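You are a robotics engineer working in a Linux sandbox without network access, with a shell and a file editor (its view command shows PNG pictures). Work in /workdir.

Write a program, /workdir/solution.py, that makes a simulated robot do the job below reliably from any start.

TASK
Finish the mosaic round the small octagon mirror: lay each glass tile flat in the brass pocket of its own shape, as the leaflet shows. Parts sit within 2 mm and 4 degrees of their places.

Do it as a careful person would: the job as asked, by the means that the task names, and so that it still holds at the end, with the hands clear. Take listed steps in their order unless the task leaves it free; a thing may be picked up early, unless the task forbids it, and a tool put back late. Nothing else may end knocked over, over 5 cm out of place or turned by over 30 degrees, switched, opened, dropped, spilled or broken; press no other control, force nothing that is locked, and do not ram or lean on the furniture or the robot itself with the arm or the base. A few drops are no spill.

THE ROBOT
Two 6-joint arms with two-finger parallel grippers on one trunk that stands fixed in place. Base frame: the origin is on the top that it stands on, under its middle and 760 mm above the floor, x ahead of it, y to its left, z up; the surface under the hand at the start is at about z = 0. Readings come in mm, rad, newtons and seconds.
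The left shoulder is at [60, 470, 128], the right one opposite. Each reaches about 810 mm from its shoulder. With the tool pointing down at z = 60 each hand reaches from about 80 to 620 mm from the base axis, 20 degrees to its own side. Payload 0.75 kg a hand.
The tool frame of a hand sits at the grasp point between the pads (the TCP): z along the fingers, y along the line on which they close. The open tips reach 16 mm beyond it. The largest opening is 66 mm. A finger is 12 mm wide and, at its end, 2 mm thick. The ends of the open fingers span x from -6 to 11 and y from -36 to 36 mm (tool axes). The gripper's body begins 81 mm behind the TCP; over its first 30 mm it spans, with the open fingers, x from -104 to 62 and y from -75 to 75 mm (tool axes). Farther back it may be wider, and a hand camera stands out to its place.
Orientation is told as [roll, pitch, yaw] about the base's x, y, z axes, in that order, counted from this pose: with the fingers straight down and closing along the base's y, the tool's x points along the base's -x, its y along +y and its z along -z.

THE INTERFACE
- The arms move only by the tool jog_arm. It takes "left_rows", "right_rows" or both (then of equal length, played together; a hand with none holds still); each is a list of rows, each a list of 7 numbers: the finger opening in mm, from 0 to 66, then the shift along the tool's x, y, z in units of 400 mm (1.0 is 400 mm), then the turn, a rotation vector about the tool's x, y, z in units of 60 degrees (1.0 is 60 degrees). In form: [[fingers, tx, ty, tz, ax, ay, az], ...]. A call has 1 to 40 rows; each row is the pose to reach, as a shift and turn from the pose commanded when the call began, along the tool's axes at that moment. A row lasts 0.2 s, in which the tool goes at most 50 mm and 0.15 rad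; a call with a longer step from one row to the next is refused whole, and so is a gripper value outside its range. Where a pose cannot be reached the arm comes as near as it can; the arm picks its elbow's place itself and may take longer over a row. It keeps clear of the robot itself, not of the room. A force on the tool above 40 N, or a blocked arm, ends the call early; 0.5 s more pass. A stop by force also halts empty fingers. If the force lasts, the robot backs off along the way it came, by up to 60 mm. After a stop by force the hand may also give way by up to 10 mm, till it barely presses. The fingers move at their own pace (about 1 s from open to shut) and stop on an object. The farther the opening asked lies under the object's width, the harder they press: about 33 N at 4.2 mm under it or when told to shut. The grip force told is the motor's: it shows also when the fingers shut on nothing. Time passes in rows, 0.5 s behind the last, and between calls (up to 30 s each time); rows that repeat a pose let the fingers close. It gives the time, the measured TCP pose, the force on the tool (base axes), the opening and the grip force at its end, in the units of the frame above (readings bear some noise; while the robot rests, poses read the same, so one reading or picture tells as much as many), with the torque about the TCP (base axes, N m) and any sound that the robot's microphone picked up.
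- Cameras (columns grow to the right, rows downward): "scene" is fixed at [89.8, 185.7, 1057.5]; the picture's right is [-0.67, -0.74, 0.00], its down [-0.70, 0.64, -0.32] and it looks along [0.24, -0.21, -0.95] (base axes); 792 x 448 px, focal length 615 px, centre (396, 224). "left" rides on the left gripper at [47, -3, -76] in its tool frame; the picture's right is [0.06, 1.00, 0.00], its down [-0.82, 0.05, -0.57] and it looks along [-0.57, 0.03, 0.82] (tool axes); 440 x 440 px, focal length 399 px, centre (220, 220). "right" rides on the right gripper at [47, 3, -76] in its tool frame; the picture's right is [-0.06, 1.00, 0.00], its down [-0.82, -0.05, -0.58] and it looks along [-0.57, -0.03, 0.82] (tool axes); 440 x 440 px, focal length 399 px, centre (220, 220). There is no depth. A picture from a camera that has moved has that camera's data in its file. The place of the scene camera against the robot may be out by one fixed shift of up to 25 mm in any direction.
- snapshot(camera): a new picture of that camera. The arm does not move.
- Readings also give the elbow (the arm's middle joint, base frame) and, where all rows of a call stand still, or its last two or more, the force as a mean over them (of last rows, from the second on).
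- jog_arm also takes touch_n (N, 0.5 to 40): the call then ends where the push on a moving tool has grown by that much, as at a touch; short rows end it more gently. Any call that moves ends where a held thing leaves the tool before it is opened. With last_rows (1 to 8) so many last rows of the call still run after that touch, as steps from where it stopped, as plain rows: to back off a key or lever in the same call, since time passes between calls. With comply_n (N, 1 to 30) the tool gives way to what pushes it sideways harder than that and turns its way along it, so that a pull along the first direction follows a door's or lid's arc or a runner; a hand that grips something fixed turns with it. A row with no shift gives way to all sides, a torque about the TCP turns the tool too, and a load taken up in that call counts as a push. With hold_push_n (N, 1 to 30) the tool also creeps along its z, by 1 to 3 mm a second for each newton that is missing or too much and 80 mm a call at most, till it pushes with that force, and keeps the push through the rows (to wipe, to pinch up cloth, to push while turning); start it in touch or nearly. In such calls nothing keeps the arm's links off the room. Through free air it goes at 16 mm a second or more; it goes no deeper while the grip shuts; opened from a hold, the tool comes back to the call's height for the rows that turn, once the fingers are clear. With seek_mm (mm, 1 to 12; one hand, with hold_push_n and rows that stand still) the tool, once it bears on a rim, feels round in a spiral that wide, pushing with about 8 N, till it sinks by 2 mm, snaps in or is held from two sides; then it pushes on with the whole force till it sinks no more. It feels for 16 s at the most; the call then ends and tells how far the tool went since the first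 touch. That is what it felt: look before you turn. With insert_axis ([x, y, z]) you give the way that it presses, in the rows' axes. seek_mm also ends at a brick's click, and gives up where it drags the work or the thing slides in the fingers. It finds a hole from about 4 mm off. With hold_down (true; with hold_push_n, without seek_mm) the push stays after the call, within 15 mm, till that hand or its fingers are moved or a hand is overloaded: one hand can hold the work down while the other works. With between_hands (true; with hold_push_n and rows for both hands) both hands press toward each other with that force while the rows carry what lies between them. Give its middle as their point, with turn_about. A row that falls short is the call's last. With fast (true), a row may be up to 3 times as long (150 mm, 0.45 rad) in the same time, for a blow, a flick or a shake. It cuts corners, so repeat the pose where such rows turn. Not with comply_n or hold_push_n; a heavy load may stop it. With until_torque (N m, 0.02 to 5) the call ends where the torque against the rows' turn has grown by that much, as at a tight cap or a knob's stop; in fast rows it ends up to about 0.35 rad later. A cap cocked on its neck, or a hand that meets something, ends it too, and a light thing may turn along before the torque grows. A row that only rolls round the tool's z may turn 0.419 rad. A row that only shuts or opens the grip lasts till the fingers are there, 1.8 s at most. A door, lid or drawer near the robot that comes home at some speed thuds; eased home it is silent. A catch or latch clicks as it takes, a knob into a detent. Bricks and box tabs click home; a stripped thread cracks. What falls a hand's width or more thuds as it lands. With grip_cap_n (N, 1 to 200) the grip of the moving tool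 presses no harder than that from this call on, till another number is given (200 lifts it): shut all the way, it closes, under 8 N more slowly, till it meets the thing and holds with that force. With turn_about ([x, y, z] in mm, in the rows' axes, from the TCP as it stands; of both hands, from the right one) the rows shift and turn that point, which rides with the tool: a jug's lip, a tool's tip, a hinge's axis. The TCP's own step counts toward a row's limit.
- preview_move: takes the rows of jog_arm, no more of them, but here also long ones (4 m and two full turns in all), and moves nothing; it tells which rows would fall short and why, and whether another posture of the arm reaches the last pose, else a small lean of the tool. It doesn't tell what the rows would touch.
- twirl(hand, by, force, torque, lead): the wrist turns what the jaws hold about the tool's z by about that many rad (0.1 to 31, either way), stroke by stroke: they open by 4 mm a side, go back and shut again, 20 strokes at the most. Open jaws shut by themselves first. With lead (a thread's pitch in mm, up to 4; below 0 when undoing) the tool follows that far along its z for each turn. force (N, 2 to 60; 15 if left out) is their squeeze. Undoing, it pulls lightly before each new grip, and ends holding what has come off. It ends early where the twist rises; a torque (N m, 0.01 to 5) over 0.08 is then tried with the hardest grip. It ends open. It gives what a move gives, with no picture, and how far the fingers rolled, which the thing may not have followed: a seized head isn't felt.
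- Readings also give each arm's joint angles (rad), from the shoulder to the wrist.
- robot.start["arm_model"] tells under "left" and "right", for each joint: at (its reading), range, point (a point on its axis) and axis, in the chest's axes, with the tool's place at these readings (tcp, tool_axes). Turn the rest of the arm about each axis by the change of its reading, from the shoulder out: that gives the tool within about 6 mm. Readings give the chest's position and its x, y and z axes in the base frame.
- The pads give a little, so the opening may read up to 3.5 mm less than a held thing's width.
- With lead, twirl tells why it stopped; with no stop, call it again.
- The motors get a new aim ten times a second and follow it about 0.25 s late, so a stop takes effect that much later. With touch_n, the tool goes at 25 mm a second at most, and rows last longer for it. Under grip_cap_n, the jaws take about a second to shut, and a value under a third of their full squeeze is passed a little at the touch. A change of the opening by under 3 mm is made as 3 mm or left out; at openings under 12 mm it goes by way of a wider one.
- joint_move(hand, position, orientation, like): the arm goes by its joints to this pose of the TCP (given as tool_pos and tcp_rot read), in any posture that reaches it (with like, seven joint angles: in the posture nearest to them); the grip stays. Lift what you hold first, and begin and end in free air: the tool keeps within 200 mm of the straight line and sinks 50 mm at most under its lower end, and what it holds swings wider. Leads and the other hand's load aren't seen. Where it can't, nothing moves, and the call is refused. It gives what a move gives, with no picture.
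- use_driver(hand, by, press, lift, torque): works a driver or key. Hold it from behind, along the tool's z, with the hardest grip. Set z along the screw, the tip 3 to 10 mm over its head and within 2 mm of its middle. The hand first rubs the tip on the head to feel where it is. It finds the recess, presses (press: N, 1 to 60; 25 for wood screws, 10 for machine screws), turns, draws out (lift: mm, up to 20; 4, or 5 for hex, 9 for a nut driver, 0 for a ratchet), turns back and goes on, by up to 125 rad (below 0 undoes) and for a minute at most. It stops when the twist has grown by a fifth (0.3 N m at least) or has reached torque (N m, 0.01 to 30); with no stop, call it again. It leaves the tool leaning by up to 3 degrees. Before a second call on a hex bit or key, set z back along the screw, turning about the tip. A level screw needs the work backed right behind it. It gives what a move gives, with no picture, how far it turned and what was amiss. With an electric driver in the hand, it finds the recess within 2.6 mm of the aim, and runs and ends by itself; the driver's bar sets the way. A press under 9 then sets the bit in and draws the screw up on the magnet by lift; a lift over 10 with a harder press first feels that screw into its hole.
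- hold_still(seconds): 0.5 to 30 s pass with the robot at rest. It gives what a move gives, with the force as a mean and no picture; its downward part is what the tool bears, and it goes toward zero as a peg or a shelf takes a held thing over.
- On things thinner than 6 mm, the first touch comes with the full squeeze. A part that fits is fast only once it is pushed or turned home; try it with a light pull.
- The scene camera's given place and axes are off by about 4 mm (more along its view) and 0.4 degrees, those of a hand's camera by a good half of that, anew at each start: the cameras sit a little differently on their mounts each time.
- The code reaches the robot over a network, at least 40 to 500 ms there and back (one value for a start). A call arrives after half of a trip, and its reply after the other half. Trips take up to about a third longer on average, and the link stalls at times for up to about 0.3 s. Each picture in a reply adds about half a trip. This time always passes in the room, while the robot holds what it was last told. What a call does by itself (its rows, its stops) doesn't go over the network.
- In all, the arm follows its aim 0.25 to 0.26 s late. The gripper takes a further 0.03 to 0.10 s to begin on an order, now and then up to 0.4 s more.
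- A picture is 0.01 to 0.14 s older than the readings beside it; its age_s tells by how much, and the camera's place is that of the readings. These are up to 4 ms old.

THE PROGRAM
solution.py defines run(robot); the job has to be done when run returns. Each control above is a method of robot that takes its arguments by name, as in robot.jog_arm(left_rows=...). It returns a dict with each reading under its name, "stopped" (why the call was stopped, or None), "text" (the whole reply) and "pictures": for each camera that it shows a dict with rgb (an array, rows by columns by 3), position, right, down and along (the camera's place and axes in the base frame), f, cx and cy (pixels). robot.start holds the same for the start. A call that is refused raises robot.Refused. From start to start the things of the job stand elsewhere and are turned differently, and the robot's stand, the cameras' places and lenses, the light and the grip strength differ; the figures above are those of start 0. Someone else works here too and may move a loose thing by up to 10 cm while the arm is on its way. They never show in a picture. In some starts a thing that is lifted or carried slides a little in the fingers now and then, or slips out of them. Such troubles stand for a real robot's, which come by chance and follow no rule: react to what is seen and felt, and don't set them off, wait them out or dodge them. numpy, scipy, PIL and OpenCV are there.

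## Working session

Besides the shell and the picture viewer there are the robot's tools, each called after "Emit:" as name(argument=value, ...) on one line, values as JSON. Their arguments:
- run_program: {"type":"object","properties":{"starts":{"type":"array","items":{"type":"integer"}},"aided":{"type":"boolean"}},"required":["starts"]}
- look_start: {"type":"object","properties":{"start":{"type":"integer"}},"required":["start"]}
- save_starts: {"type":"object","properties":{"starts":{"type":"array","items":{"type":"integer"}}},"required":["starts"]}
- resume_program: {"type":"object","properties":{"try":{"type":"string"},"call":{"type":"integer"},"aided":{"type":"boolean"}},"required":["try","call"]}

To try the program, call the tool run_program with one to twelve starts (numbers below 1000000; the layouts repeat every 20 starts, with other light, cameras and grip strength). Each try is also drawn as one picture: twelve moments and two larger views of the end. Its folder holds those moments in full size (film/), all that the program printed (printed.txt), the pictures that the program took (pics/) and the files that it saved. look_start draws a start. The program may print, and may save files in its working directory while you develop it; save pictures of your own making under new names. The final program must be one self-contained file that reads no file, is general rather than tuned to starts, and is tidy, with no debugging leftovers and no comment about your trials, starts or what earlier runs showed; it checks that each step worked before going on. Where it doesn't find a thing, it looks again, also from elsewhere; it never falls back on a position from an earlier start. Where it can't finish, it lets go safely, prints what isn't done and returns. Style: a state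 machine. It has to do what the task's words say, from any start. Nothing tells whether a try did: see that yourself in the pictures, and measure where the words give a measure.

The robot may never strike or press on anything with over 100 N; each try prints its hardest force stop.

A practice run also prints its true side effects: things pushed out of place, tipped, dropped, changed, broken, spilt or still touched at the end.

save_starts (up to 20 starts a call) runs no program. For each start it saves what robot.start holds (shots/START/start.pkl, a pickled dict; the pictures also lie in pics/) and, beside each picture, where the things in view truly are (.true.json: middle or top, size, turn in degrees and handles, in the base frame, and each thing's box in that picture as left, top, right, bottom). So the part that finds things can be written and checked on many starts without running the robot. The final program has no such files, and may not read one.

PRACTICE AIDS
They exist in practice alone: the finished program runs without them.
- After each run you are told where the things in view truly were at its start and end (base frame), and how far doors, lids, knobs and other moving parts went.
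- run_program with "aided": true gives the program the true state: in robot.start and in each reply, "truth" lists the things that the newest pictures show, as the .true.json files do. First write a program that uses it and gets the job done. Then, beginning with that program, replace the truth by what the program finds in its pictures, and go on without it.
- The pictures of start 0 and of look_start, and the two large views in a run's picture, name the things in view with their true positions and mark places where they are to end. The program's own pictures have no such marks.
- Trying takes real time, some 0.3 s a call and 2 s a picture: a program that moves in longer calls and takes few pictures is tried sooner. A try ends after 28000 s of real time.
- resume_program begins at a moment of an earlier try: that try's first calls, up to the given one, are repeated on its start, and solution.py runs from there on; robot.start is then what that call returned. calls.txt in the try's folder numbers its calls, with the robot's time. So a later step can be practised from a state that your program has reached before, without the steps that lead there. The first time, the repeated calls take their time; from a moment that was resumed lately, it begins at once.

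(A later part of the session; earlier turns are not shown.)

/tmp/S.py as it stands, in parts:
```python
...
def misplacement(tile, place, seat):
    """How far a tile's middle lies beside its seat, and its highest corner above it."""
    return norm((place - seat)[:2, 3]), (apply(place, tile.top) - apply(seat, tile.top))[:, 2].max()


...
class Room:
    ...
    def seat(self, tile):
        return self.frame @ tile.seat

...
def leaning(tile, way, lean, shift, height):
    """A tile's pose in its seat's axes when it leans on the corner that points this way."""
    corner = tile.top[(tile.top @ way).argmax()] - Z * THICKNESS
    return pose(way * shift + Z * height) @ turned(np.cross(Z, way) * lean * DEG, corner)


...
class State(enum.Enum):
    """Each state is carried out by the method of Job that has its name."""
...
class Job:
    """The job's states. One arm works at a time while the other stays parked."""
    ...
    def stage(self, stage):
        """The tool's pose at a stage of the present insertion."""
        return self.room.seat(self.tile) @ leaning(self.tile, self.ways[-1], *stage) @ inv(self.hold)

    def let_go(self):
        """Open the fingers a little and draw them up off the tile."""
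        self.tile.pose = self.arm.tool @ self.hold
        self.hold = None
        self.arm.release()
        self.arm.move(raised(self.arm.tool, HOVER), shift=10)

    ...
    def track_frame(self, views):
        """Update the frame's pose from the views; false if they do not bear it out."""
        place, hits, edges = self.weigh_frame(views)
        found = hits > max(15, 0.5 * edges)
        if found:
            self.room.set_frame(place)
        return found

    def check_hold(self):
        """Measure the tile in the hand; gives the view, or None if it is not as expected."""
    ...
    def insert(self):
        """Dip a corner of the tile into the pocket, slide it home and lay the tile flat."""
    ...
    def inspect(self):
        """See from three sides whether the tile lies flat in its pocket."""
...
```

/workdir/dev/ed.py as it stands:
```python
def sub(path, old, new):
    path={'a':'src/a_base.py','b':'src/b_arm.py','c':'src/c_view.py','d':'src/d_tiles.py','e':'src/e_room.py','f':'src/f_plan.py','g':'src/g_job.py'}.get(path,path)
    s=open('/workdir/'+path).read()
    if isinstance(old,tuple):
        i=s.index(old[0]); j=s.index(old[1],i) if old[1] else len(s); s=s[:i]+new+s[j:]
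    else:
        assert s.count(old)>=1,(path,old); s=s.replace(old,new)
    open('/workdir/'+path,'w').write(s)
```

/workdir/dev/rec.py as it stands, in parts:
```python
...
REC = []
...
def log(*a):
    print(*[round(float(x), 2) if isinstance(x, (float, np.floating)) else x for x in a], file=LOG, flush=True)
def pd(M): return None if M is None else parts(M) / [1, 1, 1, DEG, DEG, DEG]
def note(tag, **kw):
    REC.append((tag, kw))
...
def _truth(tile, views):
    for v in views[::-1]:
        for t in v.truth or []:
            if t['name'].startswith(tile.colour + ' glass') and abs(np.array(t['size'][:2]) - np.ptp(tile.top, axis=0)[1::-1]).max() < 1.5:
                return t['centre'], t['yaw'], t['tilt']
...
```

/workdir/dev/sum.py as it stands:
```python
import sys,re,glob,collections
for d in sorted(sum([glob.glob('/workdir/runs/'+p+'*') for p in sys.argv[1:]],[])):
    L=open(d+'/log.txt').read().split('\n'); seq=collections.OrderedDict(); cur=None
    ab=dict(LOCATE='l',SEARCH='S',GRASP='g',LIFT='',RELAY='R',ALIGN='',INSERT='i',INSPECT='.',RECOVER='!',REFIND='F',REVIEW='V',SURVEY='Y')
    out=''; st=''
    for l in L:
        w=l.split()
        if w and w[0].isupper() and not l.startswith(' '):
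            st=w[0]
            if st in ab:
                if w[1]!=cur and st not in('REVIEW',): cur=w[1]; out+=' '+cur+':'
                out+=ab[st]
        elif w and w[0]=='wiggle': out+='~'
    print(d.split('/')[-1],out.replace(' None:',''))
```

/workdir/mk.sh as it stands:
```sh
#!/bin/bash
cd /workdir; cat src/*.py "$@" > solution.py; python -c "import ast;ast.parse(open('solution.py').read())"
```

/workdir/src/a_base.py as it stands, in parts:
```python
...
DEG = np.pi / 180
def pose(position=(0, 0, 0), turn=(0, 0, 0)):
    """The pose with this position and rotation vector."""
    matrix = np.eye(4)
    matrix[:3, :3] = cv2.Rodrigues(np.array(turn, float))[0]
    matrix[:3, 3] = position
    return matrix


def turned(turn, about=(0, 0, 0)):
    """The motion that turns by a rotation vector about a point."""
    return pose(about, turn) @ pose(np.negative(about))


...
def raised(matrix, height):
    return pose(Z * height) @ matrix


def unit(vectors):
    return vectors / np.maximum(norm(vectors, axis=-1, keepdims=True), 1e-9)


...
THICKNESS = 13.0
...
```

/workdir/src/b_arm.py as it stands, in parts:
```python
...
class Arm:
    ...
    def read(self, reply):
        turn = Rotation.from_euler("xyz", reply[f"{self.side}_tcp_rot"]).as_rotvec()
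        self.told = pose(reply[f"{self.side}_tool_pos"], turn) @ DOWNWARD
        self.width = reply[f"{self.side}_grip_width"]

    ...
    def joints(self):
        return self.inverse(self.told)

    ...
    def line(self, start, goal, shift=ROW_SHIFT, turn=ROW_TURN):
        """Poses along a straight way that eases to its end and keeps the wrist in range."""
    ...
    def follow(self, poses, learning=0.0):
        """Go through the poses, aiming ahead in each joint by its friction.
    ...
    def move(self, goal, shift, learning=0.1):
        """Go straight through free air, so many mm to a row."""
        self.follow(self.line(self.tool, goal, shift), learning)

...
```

View /workdir/v/a.png

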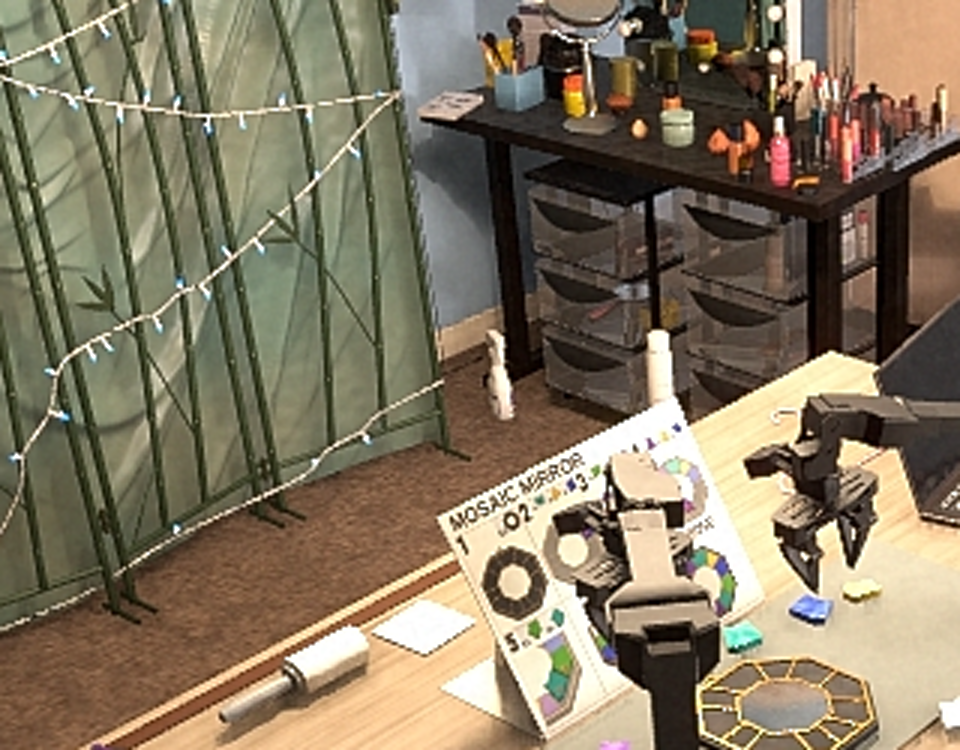

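```bash
cd /workdir && python - <<'EOF'
import cv2,numpy as np
im=cv2.imread('/workdir/shots/0/pics/000_scene.png')
M=cv2.getRotationMatrix2D((265,100),-33,3.6); M[:,2]+=(520-265,330-100)
cv2.imwrite('/workdir/v/a.png',cv2.warpAffine(im,M,(1060,640),flags=cv2.INTER_CUBIC))
EOF
```

```text
(no output)
```

View /workdir/v/a.png

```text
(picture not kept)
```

```bash
cd /workdir && ./mk.sh dev/rec.py && grep -c firm_grips solution.py
```

```text
2
```

Emit:
run_program(starts=[41,59,46], aided=true)

```text
start 41: the program ran to its end; ended at 765 s after 443 calls; force stops 0; side effects: none; picture: runs/010_start41/film.png
truly, at the start (base frame, mm): small octagon mirror middle [338.0, 0.0, 18.0], turned -90.0 degrees; blue glass tile middle [420.0, -223.0, 16.0], turned 23.0 degrees; yellow glass tile middle [367.0, 294.0, 16.0], turned 75.0 degrees; teal glass tile middle [331.0, -378.0, 16.0], turned 162.0 degrees; purple glass tile middle [487.0, 207.0, 16.0], turned -175.0 degrees; blue glass tile middle [317.0, 201.0, 16.0], turned 120.0 degrees; yellow glass tile middle [525.0, -266.0, 14.0], turned -165.0 degrees; purple glass tile middle [422.0, 188.0, 16.0], turned 3.0 degrees; teal glass tile middle [484.0, -102.0, 16.0], turned -150.0 degrees; green glass tile middle [169.0, 198.0, 13.0], turned -161.0 degrees; mosaic work board middle [350.0, 0.0, 5.0], turned -90.0 degrees; leaflet middle [630.0, 0.0, 133.0], turned -90.0 degrees
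truly, at the end (base frame, mm): small octagon mirror middle [338.0, 0.0, 18.0], turned -90.0 degrees; blue glass tile middle [353.0, -75.0, 30.0], turned -90.0 degrees; yellow glass tile middle [393.0, -61.0, 30.0], turned -90.0 degrees; teal glass tile middle [407.0, -14.0, 30.0], turned -90.0 degrees; purple glass tile middle [403.0, 37.0, 30.0], turned -90.0 degrees; white glass tile middle [378.0, 72.0, 30.0], turned -90.0 degrees; green glass tile middle [327.0, 81.0, 30.0], turned -90.0 degrees; blue glass tile middle [279.0, 70.0, 30.0], turned -88.0 degrees; yellow glass tile middle [255.0, 32.0, 30.0], turned -90.0 degrees; purple glass tile middle [249.0, -4.0, 30.0], turned -90.0 degrees; teal glass tile middle [260.0, -44.0, 30.0], turned -90.0 degrees; green glass tile middle [292.0, -74.0, 30.0], turned -90.0 degrees; laptop middle [422.0, -704.0, 8.0], turned -78.0 degrees; laptop lid middle [568.0, -673.0, 120.0], turned to 110.1 degrees (shut 0.0, open 125.0); mosaic work board middle [350.0, 0.0, 5.0], turned -90.0 degrees; rust skirt middle [434.0, 770.0, 9.0], its own corners (two of the hem, then the upper outer ends) [[221.0, 1014.0, 5.0], [221.0, 527.0, 1.0], [659.0, 595.0, 5.0], [660.0, 944.0, 6.0]], the middle of its top edge [659.0, 780.0, 3.0], 100% lying open
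truly, parts that move: laptop lid turns from 0 (shut) to 125 (open) degrees: 110.1 at the start, 110.1 to 110.1 on the way, 110.1 at the end; iron heat dial turns from 0 (shut) to 270 (open) degrees: 0 at the start, 0 to 0 on the way, 0 at the end; lint roller's sticky roll turns from 0 (shut) to 360 (open) degrees: 0 at the start, 0 to 0 on the way, 0 at the end
All tiles lie in their pockets.
cpu 56

start 59: the program ran to its end; ended at 1028 s after 591 calls; force stops 0; side effects: none; picture: runs/010_start59/film.png
truly, at the start (base frame, mm): small octagon mirror middle [338.0, 0.0, 18.0], turned -90.0 degrees; blue glass tile middle [436.0, -220.0, 16.0], turned -151.0 degrees; yellow glass tile middle [337.0, 402.0, 16.0], turned 169.0 degrees; teal glass tile middle [312.0, -404.0, 16.0], turned 20.0 degrees; purple glass tile middle [479.0, 373.0, 16.0], turned -84.0 degrees; green glass tile middle [369.0, 310.0, 16.0], turned 14.0 degrees; blue glass tile middle [346.0, 230.0, 16.0], turned -122.0 degrees; yellow glass tile middle [526.0, -264.0, 14.0], turned 135.0 degrees; purple glass tile middle [466.0, 171.0, 16.0], turned -157.0 degrees; teal glass tile middle [484.0, -102.0, 16.0], turned -150.0 degrees; green glass tile middle [178.0, 237.0, 15.0], turned 168.0 degrees; mosaic work board middle [350.0, 0.0, 5.0], turned -90.0 degrees; leaflet middle [630.0, 0.0, 133.0], turned -90.0 degrees
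truly, at the end (base frame, mm): small octagon mirror middle [337.0, -1.0, 18.0], turned -90.0 degrees; blue glass tile middle [352.0, -76.0, 30.0], turned -90.0 degrees; yellow glass tile middle [392.0, -62.0, 30.0], turned -89.0 degrees; teal glass tile middle [406.0, -14.0, 30.0], turned -90.0 degrees; purple glass tile middle [401.0, 37.0, 30.0], turned -89.0 degrees; white glass tile middle [376.0, 72.0, 30.0], turned -90.0 degrees; green glass tile middle [325.0, 80.0, 30.0], turned -90.0 degrees; blue glass tile middle [277.0, 68.0, 30.0], turned -89.0 degrees; yellow glass tile middle [253.0, 30.0, 30.0], turned -90.0 degrees; purple glass tile middle [249.0, -5.0, 30.0], turned -90.0 degrees; teal glass tile middle [260.0, -45.0, 30.0], turned -89.0 degrees; green glass tile middle [292.0, -75.0, 30.0], turned -90.0 degrees; laptop middle [422.0, -704.0, 8.0], turned -78.0 degrees; laptop lid middle [568.0, -673.0, 120.0], turned to 110.1 degrees (shut 0.0, open 125.0); mosaic work board middle [350.0, 0.0, 5.0], turned -90.0 degrees; rust skirt middle [434.0, 770.0, 9.0], its own corners (two of the hem, then the upper outer ends) [[221.0, 1014.0, 5.0], [221.0, 527.0, 1.0], [659.0, 595.0, 5.0], [660.0, 944.0, 6.0]], the middle of its top edge [659.0, 780.0, 3.0], 100% lying open
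truly, parts that move: laptop lid turns from 0 (shut) to 125 (open) degrees: 110.1 at the start, 110.1 to 110.1 on the way, 110.1 at the end
Stopped in LIFT: stopped in row 6 (right hand): the held thing left the tool; the commanded pose is now the measured one
Stopped in LIFT: stopped in row 6 (left hand): the held thing left the tool; the commanded pose is now the measured one
All tiles lie in their pockets.
cpu 66

start 46: the program ran to its end; ended at 732 s after 458 calls; force stops 0; side effects: none; picture: runs/010_start46/film.png
truly, at the start (base frame, mm): small octagon mirror middle [327.0, 65.0, 18.0], turned -90.0 degrees; blue glass tile middle [335.0, -118.0, 16.0], turned -53.0 degrees; yellow glass tile middle [476.0, 232.0, 16.0], turned -99.0 degrees; teal glass tile middle [260.0, -302.0, 16.0], turned -159.0 degrees; purple glass tile middle [409.0, 460.0, 16.0], turned -143.0 degrees; white glass tile middle [230.0, -145.0, 16.0], turned -130.0 degrees; green glass tile middle [496.0, 441.0, 16.0], turned 77.0 degrees; blue glass tile middle [344.0, 334.0, 16.0], turned -154.0 degrees; yellow glass tile middle [457.0, -301.0, 16.0], turned -47.0 degrees; purple glass tile middle [464.0, 340.0, 16.0], turned -110.0 degrees; teal glass tile middle [473.0, -38.0, 16.0], turned -150.0 degrees; green glass tile middle [169.0, 260.0, 15.0], turned -147.0 degrees; mosaic work board middle [339.0, 65.0, 5.0], turned -90.0 degrees; leaflet middle [630.0, 50.0, 133.0], turned -90.0 degrees
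truly, at the end (base frame, mm): small octagon mirror middle [327.0, 65.0, 18.0], turned -90.0 degrees; blue glass tile middle [342.0, -10.0, 30.0], turned -91.0 degrees; yellow glass tile middle [383.0, 4.0, 30.0], turned -90.0 degrees; teal glass tile middle [397.0, 51.0, 30.0], turned -90.0 degrees; purple glass tile middle [392.0, 101.0, 30.0], turned -90.0 degrees; white glass tile middle [367.0, 136.0, 30.0], turned -90.0 degrees; green glass tile middle [317.0, 144.0, 30.0], turned -90.0 degrees; blue glass tile middle [268.0, 135.0, 30.0], turned -90.0 degrees; yellow glass tile middle [244.0, 96.0, 30.0], turned -90.0 degrees; purple glass tile middle [240.0, 61.0, 30.0], turned -90.0 degrees; teal glass tile middle [250.0, 22.0, 30.0], turned -90.0 degrees; green glass tile middle [282.0, -10.0, 30.0], turned -90.0 degrees; laptop middle [423.0, -654.0, 8.0], turned -78.0 degrees; mosaic work board middle [339.0, 65.0, 5.0], turned -90.0 degrees; laptop lid middle [568.0, -622.0, 120.0], turned to 110.1 degrees (shut 0.0, open 125.0); dragon t-shirt middle [105.0, -704.0, 41.0], its own corners (two of the hem, then the upper outer ends) [[-31.0, -660.0, 2.0], [105.0, -686.0, 1.0], [19.0, -780.0, 3.0], [35.0, -626.0, 1.0]], the middle of its top edge [244.0, -713.0, 9.0], 13% lying open
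truly, parts that move: laptop lid turns from 0 (shut) to 125 (open) degrees: 110.1 at the start, 110.1 to 110.1 on the way, 110.1 at the end; iron heat dial turns from 0 (shut) to 270 (open) degrees: 0 at the start, 0 to 0 on the way, 0 at the end
Stopped in LIFT: stopped in row 5 (right hand): the held thing left the tool; the commanded pose is now the measured one
All tiles lie in their pockets.
cpu 53
```

```bash
cd /workdir; python dev/sum.py 010; cat > dev/ins.py <<'EOF'
import sys,glob,re
import numpy as np
np.set_printoptions(precision=1,suppress=True,linewidth=200)
num=lambda s:np.array([float(x) for x in re.findall(r'-?\d+\.?\d*(?:e[-+]\d+)?',s)])
rows=[]
for d in sorted(sum([glob.glob('/workdir/runs/'+p+'*') for p in sys.argv[1:]],[])):
    L=open(d+'/log.txt').read().split('\n')
    for i,l in enumerate(L):
        if l.startswith('  way'): way=num(l)[0]
        if l.startswith('  plan') and 'pitch' in l: plan=l.split('pitch')[1]
        if l.startswith('INSERT') and L[i+3].startswith('  hand'):
            again=L[i+4].startswith('ALIGN'); pk=next((x for x in L[i+4:i+8] if x.startswith('  pocket')),'')
            h=L[i+3]; off=num(h.split('off')[1]); m=num(L[i+2])
            rows.append(np.r_[m[:3],off,num(h)[0],num(pk)[1] if pk else 0])
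            if again or rows[-1][-1]<0.65: print(d[-11:],l.split()[1:3],'way',way,'plan',plan,'dip',num(L[i+1])[:3],'end',m[:3],'off',off,num(h)[0],'AGAIN' if again else pk[8:])
rows=np.array(rows); ok=rows[rows[:,-1]>0.55]; print(len(rows),len(ok)); print(np.percentile(ok*([1]*9+[100,100]),[0,5,50,95,100],axis=0))
EOF
python dev/ins.py 010 | head -40
```

```text
010_start41 Y 8:lgi. 9:lgRlgi. 10:lgi. 0:lgi. 1:lgii. 2:lgi. 3:lgi. 4:lgii. 5:lgi. 7:lgii. 6:lgi.V
010_start46 Y 8:lglg!lgi. 9:lgi. 10:lgii. 0:lgi. 1:lgi. 2:lgi. 3:lgi. 4:lgi. 5:lgi. 7:lgi. 6:lgi.V
010_start59 Y 8:lgi. 9:lgRlgi. 10:lg!lgi. 0:lgi.lgi.lglgi.lgi.lgii. 1:lgi. 2:lg!lgi. 3:lgi. 4:lgi. 5:lgi. 7:lgii. 6:lgi.V
010_start41 ['1', 'right'] way -120.0 plan  40.0 w 42.6 58.6 dip [-0.6 -0.2  2.2] end [-0.1  0.7  3.9] off [-1.5  1.   4.   0.1  0.2  0.4] 0.83 AGAIN
010_start41 ['4', 'right'] way 120.0 plan  30.0 w 52.84 66.0 dip [ 1.1 -0.5 -0.6] end [1.1 0.5 3.3] off [-0.   0.8  3.5 -0.  -0.2 -0.4] 0.75 AGAIN
010_start41 ['7', 'left'] way 175.0 plan  10.0 w 42.6 58.6 dip [-0.3  1.2  2.4] end [2.3 0.8 3.8] off [ 1.8  1.   3.2 -0.1 -0.3  0. ] 0.85 AGAIN
010_start46 ['10', 'right'] way -60.0 plan  20.0 w 42.6 58.6 dip [-1.1 -1.6 -1.1] end [-2.   1.5  3.7] off [-1.9  2.4  4.6 -0.6  0.   0.2] 0.71 AGAIN
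010_start59 ['0', 'left'] way 85.0 plan  0.0 w 42.6 58.6 dip [-0.3  0.7 -0.5] end [-1.2 -1.1  2. ] off [-0.8 -1.4  0.9 -0.7  0.7 -0.7] 0.83  0 -0.1 ([401.0, 36.0, 32.0], -91.0, 6)
010_start59 ['0', 'left'] way 85.0 plan  0.0 w 42.6 58.6 dip [0.1 0.6 0.8] end [-0.6 -1.7  2.4] off [-0.3 -1.9  1.1 -2.5 -1.1 -0.6] 0.78  0 -0.11 ([401.0, 36.0, 32.0], -90.0, 6)
010_start59 ['0', 'left'] way 85.0 plan  0.0 w 42.6 58.6 dip [-0.3 -0.2 -1.3] end [-1.1 -0.8  3. ] off [-0.4 -1.2  1.4 -0.5  0.3 -0.6] 0.9  0 0.03 ([401.0, 36.0, 32.0], -90.0, 6)
010_start59 ['0', 'left'] way 85.0 plan  0.0 w 42.6 58.6 dip [-1.5  1.5  2.2] end [-0.5 -0.1  3.1] off [-0.3  0.1  2.  -1.9 -0.6 -0.1] 0.77  0 0.12 ([401.0, 38.0, 34.0], -91.0, 9)
010_start59 ['0', 'left'] way 85.0 plan  10.0 w 42.6 58.6 dip [-0.1  0.6  1.5] end [-0.4 -1.3  4. ] off [ 0.4 -1.8  2.3 -0.9 -1.   0.8] 0.75 AGAIN
010_start59 ['5', 'left'] way 130.0 plan  0.0 w 42.6 58.6 dip [-0.4 -1.1  0.9] end [-0.7 -0.4  0.6] off [-0.8  0.3  0.2  0.3 -0.5  0. ] 0.75  5 0.57 ([249.0, -5.0, 30.0], -89.0, 0)
010_start59 ['7', 'left'] way 175.0 plan  10.0 w 42.6 58.6 dip [-0.5  0.   1.9] end [1.8 0.1 3.9] off [ 1.5  0.5  3.5 -0.  -0.3  0.1] 0.79 AGAIN
43 33
[[-1.2 -1.  -0.6 -1.  -2.1 -2.1 -4.3 -3.4 -1.2 70.  57. ]
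 [-0.6 -0.9 -0.2 -0.7 -1.8 -1.9 -2.2 -1.2 -0.4 72.  73.6]
 [ 0.2 -0.4  0.3  0.3 -0.1 -0.1 -0.1 -0.1  0.1 78.  83. ]
 [ 1.1  0.7  1.8  1.8  1.   1.5  0.8  0.7  0.5 86.2 97.4]
 [ 1.3  1.5  2.2  2.5  1.7  1.9  1.6  1.6  0.7 93.  98. ]]
```

```bash
cd /workdir && python - <<'EOF'
import sys; sys.path.insert(0,'dev')
from ed import sub
sub('f',('CORNER_IN =','\n\n@dataclass'),'''CORNER_IN = (10, -2.8, -1.0)
HOMING = ((10, -2.8, 1.0), (8, 3.5, 1.0), (0, 3.5, 0.5), (0, 0.5, -0.7))
''')
sub('g',('    def insert(self):','    def inspect(self):'),'''    def insert(self):
        """Dip a corner to the pocket's floor, ease off, slide it home and lay the tile flat."""
        arm, tile = self.arm, self.tile
        arm.follow(arm.line(self.stage(OVER_RIM), self.stage(CORNER_IN), 4))
        floor = (arm.tool - self.stage(CORNER_IN))[2, 3] + CORNER_IN[2]
        stops = [raised(self.stage(stage), min(floor, 2)) for stage in HOMING]
        arm.follow([tool for leg in zip(stops, stops[1:]) for tool in arm.line(*leg, 1.5, 1.5 * DEG)])
        self.check_hold()
        _, above = misplacement(tile, tile.pose, self.room.seat(tile))
        if (above > 2.8 or (arm.tool - stops[-1])[2, 3] > 2.2) and len(tile.ways) % CORNERS_PER_GRASP:
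            return State.ALIGN
        self.let_go()
        return State.INSPECT

''')
sub('g','MAX_CORNERS = 3','CORNERS_PER_GRASP = 3')
sub('g','        self.ways = []\n','')
sub('g','self.hold, self.ways = pose(miss * (1, 0, 1)) @ plan.hold, []','self.hold = pose(miss * (1, 0, 1)) @ plan.hold')
sub('g','self.ways.append(plan_insertion(self.room, self.arm, self.tile, self.hold, self.ways))','self.tile.ways.append(plan_insertion(self.room, self.arm, self.tile, self.hold))')
sub('g','self.ways[-1]','self.tile.ways[-1]')
sub('f','tile, hold, tried):','tile, hold):')
sub('f','for other in tried))','for other in tile.ways))')
sub('a','        self.attempts = 0\n','        self.attempts = 0\n        self.ways = []\n')
EOF
cat > dev/exp_ins.py <<'EOF'

VARIANTS = dict(
 B=((11,-2.8,15),(10,-2.8,-1),((10,-2.8,1),(8,3.5,1),(0,3.5,.5),(0,.5,-.7))),
 C=((11,-2.8,15),(10,-2.8,-1),((10,-2.8,1),(8,5.5,1),(0,5,.5),(0,.5,-.7))),
 D=((15,-2.8,15),(14,-2.8,-1),((14,-2.8,1),(11,4,1),(0,4,.5),(0,.5,-.7))))
TRIALS = []
_plan_insertion = plan_insertion
def plan_insertion(room, arm, tile, hold):
    global OVER_RIM, CORNER_IN, HOMING, VAR
    n = len(tile.ways)
    VAR = 'BCD'[n % 3]; OVER_RIM, CORNER_IN, HOMING = VARIANTS['D']
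    keep = tile.ways; tile.ways = keep if n < 9 else keep[9:]
    way = _plan_insertion(room, arm, tile, hold) if n % 3 == 0 or n >= 9 else tile.ways[-1]
    tile.ways = keep
    OVER_RIM, CORNER_IN, HOMING = VARIANTS[VAR]
    return way
_insert = Job.insert; _let_go = Job.let_go
def _exp_insert(self):
    n = len(self.tile.ways)
    if n > 9: return _insert(self)
    Job.let_go = lambda s: None
    try: out = _insert(self)
    finally: Job.let_go = _let_go
    class V: truth = [k for t, k in REC if t == 'view'][-1]['truth']
    f = [k for t, k in REC if t == 'follow'][-2:]
    way = self.tile.ways[-1]; points = self.tile.pieces[:, 0]; normals = unit(np.cross(self.tile.pieces[:, 1] - points, Z))
    note('trial', k=self.tile.number, var=VAR, n=n, way=way, play=(normals @ way)[points @ way > (points @ way).max() - 22].min(), verdict=out is State.INSPECT, truth=_truth(self.tile, [V]),
         dip=(f[0]['tool'] - f[0]['goal'])[:3, 3], end=(f[1]['tool'] - f[1]['goal'])[:3, 3], force=f[1]['force'], elbow=self.arm.joints[2],
         off=pd(inv(self.room.seat(self.tile)) @ self.tile.pose), above=misplacement(self.tile, self.tile.pose, self.room.seat(self.tile))[1])
    return State.ALIGN
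Job.insert = _exp_insert
EOF
./mk.sh dev/rec.py dev/exp_ins.py
```

```text
(no output)
```

Emit:
run_program(starts=[59,46], aided=true)

```text
start 59: the program ran to its end; ended at 2335 s after 1418 calls; force stops 0; side effects: none; picture: runs/011_start59/film.png
truly, at the start (base frame, mm): small octagon mirror middle [338.0, 0.0, 18.0], turned -90.0 degrees; blue glass tile middle [436.0, -220.0, 16.0], turned -151.0 degrees; yellow glass tile middle [337.0, 402.0, 16.0], turned 169.0 degrees; teal glass tile middle [312.0, -404.0, 16.0], turned 20.0 degrees; purple glass tile middle [479.0, 373.0, 16.0], turned -84.0 degrees; green glass tile middle [369.0, 310.0, 16.0], turned 14.0 degrees; blue glass tile middle [346.0, 230.0, 16.0], turned -122.0 degrees; yellow glass tile middle [526.0, -264.0, 14.0], turned 135.0 degrees; purple glass tile middle [466.0, 171.0, 16.0], turned -157.0 degrees; teal glass tile middle [484.0, -102.0, 16.0], turned -150.0 degrees; green glass tile middle [178.0, 237.0, 15.0], turned 168.0 degrees; mosaic work board middle [350.0, 0.0, 5.0], turned -90.0 degrees; leaflet middle [630.0, 0.0, 133.0], turned -90.0 degrees
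truly, at the end (base frame, mm): small octagon mirror middle [332.0, -1.0, 18.0], turned -91.0 degrees; blue glass tile middle [346.0, -77.0, 30.0], turned -91.0 degrees; yellow glass tile middle [386.0, -64.0, 30.0], turned -91.0 degrees; teal glass tile middle [401.0, -16.0, 30.0], turned -91.0 degrees; purple glass tile middle [398.0, 33.0, 30.0], turned -92.0 degrees; white glass tile middle [374.0, 69.0, 30.0], turned -91.0 degrees; green glass tile middle [323.0, 79.0, 30.0], turned -91.0 degrees; blue glass tile middle [274.0, 69.0, 30.0], turned -91.0 degrees; yellow glass tile middle [250.0, 32.0, 30.0], turned -92.0 degrees; purple glass tile middle [244.0, -5.0, 30.0], turned -91.0 degrees; teal glass tile middle [254.0, -43.0, 30.0], turned -91.0 degrees; green glass tile middle [285.0, -75.0, 30.0], turned -91.0 degrees; laptop middle [422.0, -704.0, 8.0], turned -78.0 degrees; laptop lid middle [568.0, -673.0, 120.0], turned to 110.1 degrees (shut 0.0, open 125.0); mosaic work board middle [350.0, 0.0, 5.0], turned -90.0 degrees; rust skirt middle [434.0, 770.0, 9.0], its own corners (two of the hem, then the upper outer ends) [[221.0, 1014.0, 5.0], [221.0, 527.0, 1.0], [659.0, 595.0, 5.0], [660.0, 944.0, 6.0]], the middle of its top edge [659.0, 780.0, 3.0], 100% lying open
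truly, parts that move: laptop lid turns from 0 (shut) to 125 (open) degrees: 110.1 at the start, 110.1 to 110.1 on the way, 110.1 at the end
Stopped in ALIGN: stopped in row 5 (right hand): the held thing left the tool; the commanded pose is now the measured one
All tiles lie in their pockets.
cpu 107

start 46: the program ran to its end; ended at 1967 s after 1311 calls; force stops 0; side effects: none; picture: runs/011_start46/film.png
truly, at the start (base frame, mm): small octagon mirror middle [327.0, 65.0, 18.0], turned -90.0 degrees; blue glass tile middle [335.0, -118.0, 16.0], turned -53.0 degrees; yellow glass tile middle [476.0, 232.0, 16.0], turned -99.0 degrees; teal glass tile middle [260.0, -302.0, 16.0], turned -159.0 degrees; purple glass tile middle [409.0, 460.0, 16.0], turned -143.0 degrees; white glass tile middle [230.0, -145.0, 16.0], turned -130.0 degrees; green glass tile middle [496.0, 441.0, 16.0], turned 77.0 degrees; blue glass tile middle [344.0, 334.0, 16.0], turned -154.0 degrees; yellow glass tile middle [457.0, -301.0, 16.0], turned -47.0 degrees; purple glass tile middle [464.0, 340.0, 16.0], turned -110.0 degrees; teal glass tile middle [473.0, -38.0, 16.0], turned -150.0 degrees; green glass tile middle [169.0, 260.0, 15.0], turned -147.0 degrees; mosaic work board middle [339.0, 65.0, 5.0], turned -90.0 degrees; leaflet middle [630.0, 50.0, 133.0], turned -90.0 degrees
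truly, at the end (base frame, mm): small octagon mirror middle [325.0, 60.0, 18.0], turned -90.0 degrees; blue glass tile middle [339.0, -16.0, 30.0], turned -90.0 degrees; yellow glass tile middle [379.0, -2.0, 30.0], turned -91.0 degrees; teal glass tile middle [395.0, 45.0, 30.0], turned -90.0 degrees; purple glass tile middle [390.0, 96.0, 30.0], turned -91.0 degrees; white glass tile middle [365.0, 131.0, 30.0], turned -90.0 degrees; green glass tile middle [315.0, 139.0, 30.0], turned -90.0 degrees; blue glass tile middle [266.0, 130.0, 30.0], turned -91.0 degrees; yellow glass tile middle [243.0, 92.0, 30.0], turned -91.0 degrees; purple glass tile middle [237.0, 57.0, 30.0], turned -91.0 degrees; teal glass tile middle [247.0, 17.0, 30.0], turned -91.0 degrees; green glass tile middle [279.0, -15.0, 30.0], turned -90.0 degrees; laptop middle [423.0, -654.0, 8.0], turned -78.0 degrees; mosaic work board middle [340.0, 65.0, 5.0], turned -90.0 degrees; laptop lid middle [568.0, -622.0, 120.0], turned to 110.1 degrees (shut 0.0, open 125.0); dragon t-shirt middle [105.0, -704.0, 41.0], its own corners (two of the hem, then the upper outer ends) [[-31.0, -660.0, 2.0], [105.0, -686.0, 1.0], [19.0, -780.0, 3.0], [35.0, -626.0, 1.0]], the middle of its top edge [244.0, -713.0, 9.0], 13% lying open
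truly, parts that move: laptop lid turns from 0 (shut) to 125 (open) degrees: 110.1 at the start, 110.1 to 110.1 on the way, 110.1 at the end; iron heat dial turns from 0 (shut) to 270 (open) degrees: 0 at the start, 0 to 0 on the way, 0 at the end
Stopped in ALIGN: stopped in row 4 (left hand): the held thing left the tool; the commanded pose is now the measured one
All tiles lie in their pockets.
cpu 109
```

```bash
cd /workdir; cat > dev/tr.py <<'EOF'
import sys; sys.path.insert(0,'dev')
from load import *
np.set_printoptions(precision=1)
T=[]
for d in sorted(glob.glob('runs/'+sys.argv[1]+'*')):
    rec=pickle.load(open(d+'/rec.pkl','rb')); ts=[dict(k,run=d[-2:]) for t,k in rec if t=='trial' and k['truth']]
    for t in ts: t['ok']=t['truth'][0][2]<=31 and t['truth'][2]<4
    T+=ts
    for k in dict.fromkeys(t['k'] for t in ts):
        print(d[-2:],k,' '.join(('| %d° %.2f e%.1f '%(np.arctan2(t['way'][1],t['way'][0])/DEG,t['play'],t['elbow']) if t['n']%3==0 else '')+'%d%s'%(t['truth'][0][2]-30,'' if t['verdict'] else '?') for t in ts if t['k']==k))
for v in 'BCD':
    ts=[t for t in T if t['var']==v]; print(v,sum(t['ok'] for t in ts),len(ts))
for ok in (1,0):
    print(ok); print(np.percentile([[t['dip'][2],t['end'][2],t['above'],t['off'][:3]@t['way']] for t in T if t['ok']==ok],[0,5,25,50,75,95,100],axis=0).T)
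EOF
python dev/tr.py 011 | head -40; python dev/sum.py 011
```

```text
46 8 0 1 | -140° 0.64 e1.1 0 5? 5? | 140° 0.64 e1.1 5 4? 4? | -35° 0.50 e1.0 4
46 9 0 0 | 10° 0.57 e0.8 0 0 0 | 135° 0.30 e0.9 0 5? 4? | -125° 0.17 e0.8 4
46 10 0 1 | -59° 0.50 e1.0 0 0 4? | -160° 0.42 e1.0 0 4? 1 | 150° -0.04 e0.9 0
46 0 4? 0 | 85° 0.77 e1.4 1 0 4? | -10° 0.52 e1.3 0 0 4? | -114° 0.42 e1.3 0
46 1 0 0 | -5° 0.58 e2.0 0 0 0 | -120° 0.49 e2.0 0 0 0 | -5° 0.58 e2.0 1
46 2 0 0 | 40° 0.64 e1.7 0 0 2? | -35° 0.57 e1.7 1 0 1 | 140° 0.63 e1.7 0
46 3 0 0 | -170° 0.57 e1.8 0 0 0 | 75° 0.43 e1.8 0 0 0 | -50° 0.43 e1.8 0
46 4 0 4? | -165° 0.48 e0.9 0 0 1 | -19° 0.08 e0.9 1 0 0 | -90° -0.00 e0.8 0
46 5 0 0 | 130° 0.59 e1.5 0 0 0? 0 0 | 0° 0.24 e1.5 1
46 7 0 4? | 175° 0.64 e1.2 0 1 0 | -40° 0.64 e1.2 0 1 3 | 65° 0.45 e1.2 0
46 6 0 0 | -5° 0.64 e1.3 0 0 0 | -105° 0.60 e1.3 0 5? 0? | 165° 0.50 e1.3 4
59 8 0 0 | 135° 0.63 e1.4 0 0 0 | -140° 0.64 e1.4 0 0 0 | -35° 0.50 e1.4 0
59 9 1 | -100° 0.57 e1.1 1 0 0 | 10° 0.57 e1.1 5 0 1 | 135° 0.30 e1.2 1
59 10 5? 0 | -59° 0.50 e1.1 0 0 0 | -160° 0.42 e1.1 0 0 0? | 150° -0.04 e1.1 1
59 0 4? 4 | 85° 0.77 e0.9 4 1 0 | 160° 0.42 e0.9 0 0 0 | 90° 0.71 e0.8 0
59 1 1 0 | -120° 0.49 e0.6 0 4? 4? | -24° 0.34 e0.5 5 3? 4? | -120° 0.49 e0.7 4
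59 2 1 0 | 40° 0.64 e1.5 1 1 1 | -35° 0.57 e1.5 0 0 0 | 140° 0.63 e1.5 0
59 3 0 0? | -170° 0.57 e1.5 0 0 0 | 75° 0.43 e1.5 0 2? 0 | -50° 0.43 e1.5 0
59 4 0 0? | -165° 0.48 e0.6 0 0 0 | -90° -0.00 e0.5 0 3? 0 | -24° -0.01 e0.3 3
59 5 1 0 | 130° 0.59 e1.1 0 4? 1 | -125° 0.57 e1.1 1 3? 4? | 5° 0.24 e1.1 4
59 7 4? 4? | 175° 0.64 e1.0 1 0 0 | 65° 0.45 e1.0 0 0 0 | 175° 0.64 e1.0 1
59 6 1? 1? | -5° 0.64 e1.6 2 1 1 | -105° 0.60 e1.6 1 1 1 | 165° 0.50 e1.6 0
B 51 66
C 49 65
D 54 65
1
[[-1.8 -0.9 -0.1  0.3  0.6  1.1  4.2]
 [-1.9  0.3  0.9  1.2  1.6  2.3  3. ]
 [-2.  -1.4 -0.5  0.1  0.6  1.4  2.4]
 [-2.3 -1.  -0.1  0.6  1.   2.2  3. ]]
0
[[-1.1 -0.7  0.2  2.1  3.8  7.4 15.9]
 [ 0.3  1.4  2.3  3.2  4.6  5.5  9.3]
 [ 1.1  1.5  3.7  4.2  4.5  6.6  8.6]
 [-3.1 -2.  -0.1  1.2  3.2  4.8  6.8]]
011_start46 Y 8:lgiiiiiiiiii. 9:lgiiiiiiiiii. 10:lgiiiiiiiiii. 0:lgiiiiiiiiii. 1:lgiiiiiiiiiii. 2:lgiiiiiiiiiii. 3:lgiiiiiiiiii. 4:lgiiiiiiiiiiii. 5:lgiiiii!lgiiii. 7:lgiiiiiiiiiii. 6:lgiiiiiiiiiii.V
011_start59 Y 8:lgllgiiiiiiiiii. 9:lgRlgi!lgiiiiiiii. 10:lgiiiiiiiiiiii. 0:lgiiiiiiiiii. 1:lgiiiiiiiiiiii.lgi. 2:lgiiiiiiiiiii. 3:lgiiiiiiiiii. 4:lgiiiiiiiiiiii. 5:lgiiiiiiiiii. 7:lgiiiiiiiiii. 6:lg!lgiiiiiiiiii.V
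```

```bash
cd /workdir && python - <<'EOF'
import sys; sys.path.insert(0,'dev')
from ed import sub
sub('f',('# Stages of an insertion','\n\n@dataclass'),'''# Stages of an insertion: the tile's lean in degrees, and how far its leading corner is
# aimed beyond, beside and above its place.
OVER_RIM = (14, -2.8, 0, 15.0)
CORNER_IN = (14, -2.8, 0, -1.0)
HOMING = ((14, -2.8, 0, 1.0), (12.5, 3.2, 2.2, 1.0), (11, 3.2, -2.2, 1.0), (9.5, 3.2, 0, 1.0),
          (0, 3.2, 0, 0.5), (0, 0.5, 0, -0.7))
''')
sub('f',('def leaning','def plan_insertion'),'''def leaning(tile, way, lean, beyond, beside, above):
    """A tile's pose in its seat's axes when it leans on the corner that points this way."""
    corner = tile.top[(tile.top @ way).argmax()] - Z * THICKNESS
    across = np.cross(Z, way)
    return pose(way * beyond + across * beside + Z * above) @ turned(across * lean * DEG, corner)


''')
sub('f','- 15 * min(play, 0.6)','+ 12 * abs(play - 0.55)')
sub('g','[2, 3] > 2.2)','[2, 3] > 2.5)')
sub('g','''            return State.REFIND
        self.arm.move(self.stage(OVER_RIM)''','''            return State.REFIND
        self.track_frame([view])
        self.arm.move(self.stage(OVER_RIM)''')
EOF
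./mk.sh dev/rec.py
```

```text
(no output)
```

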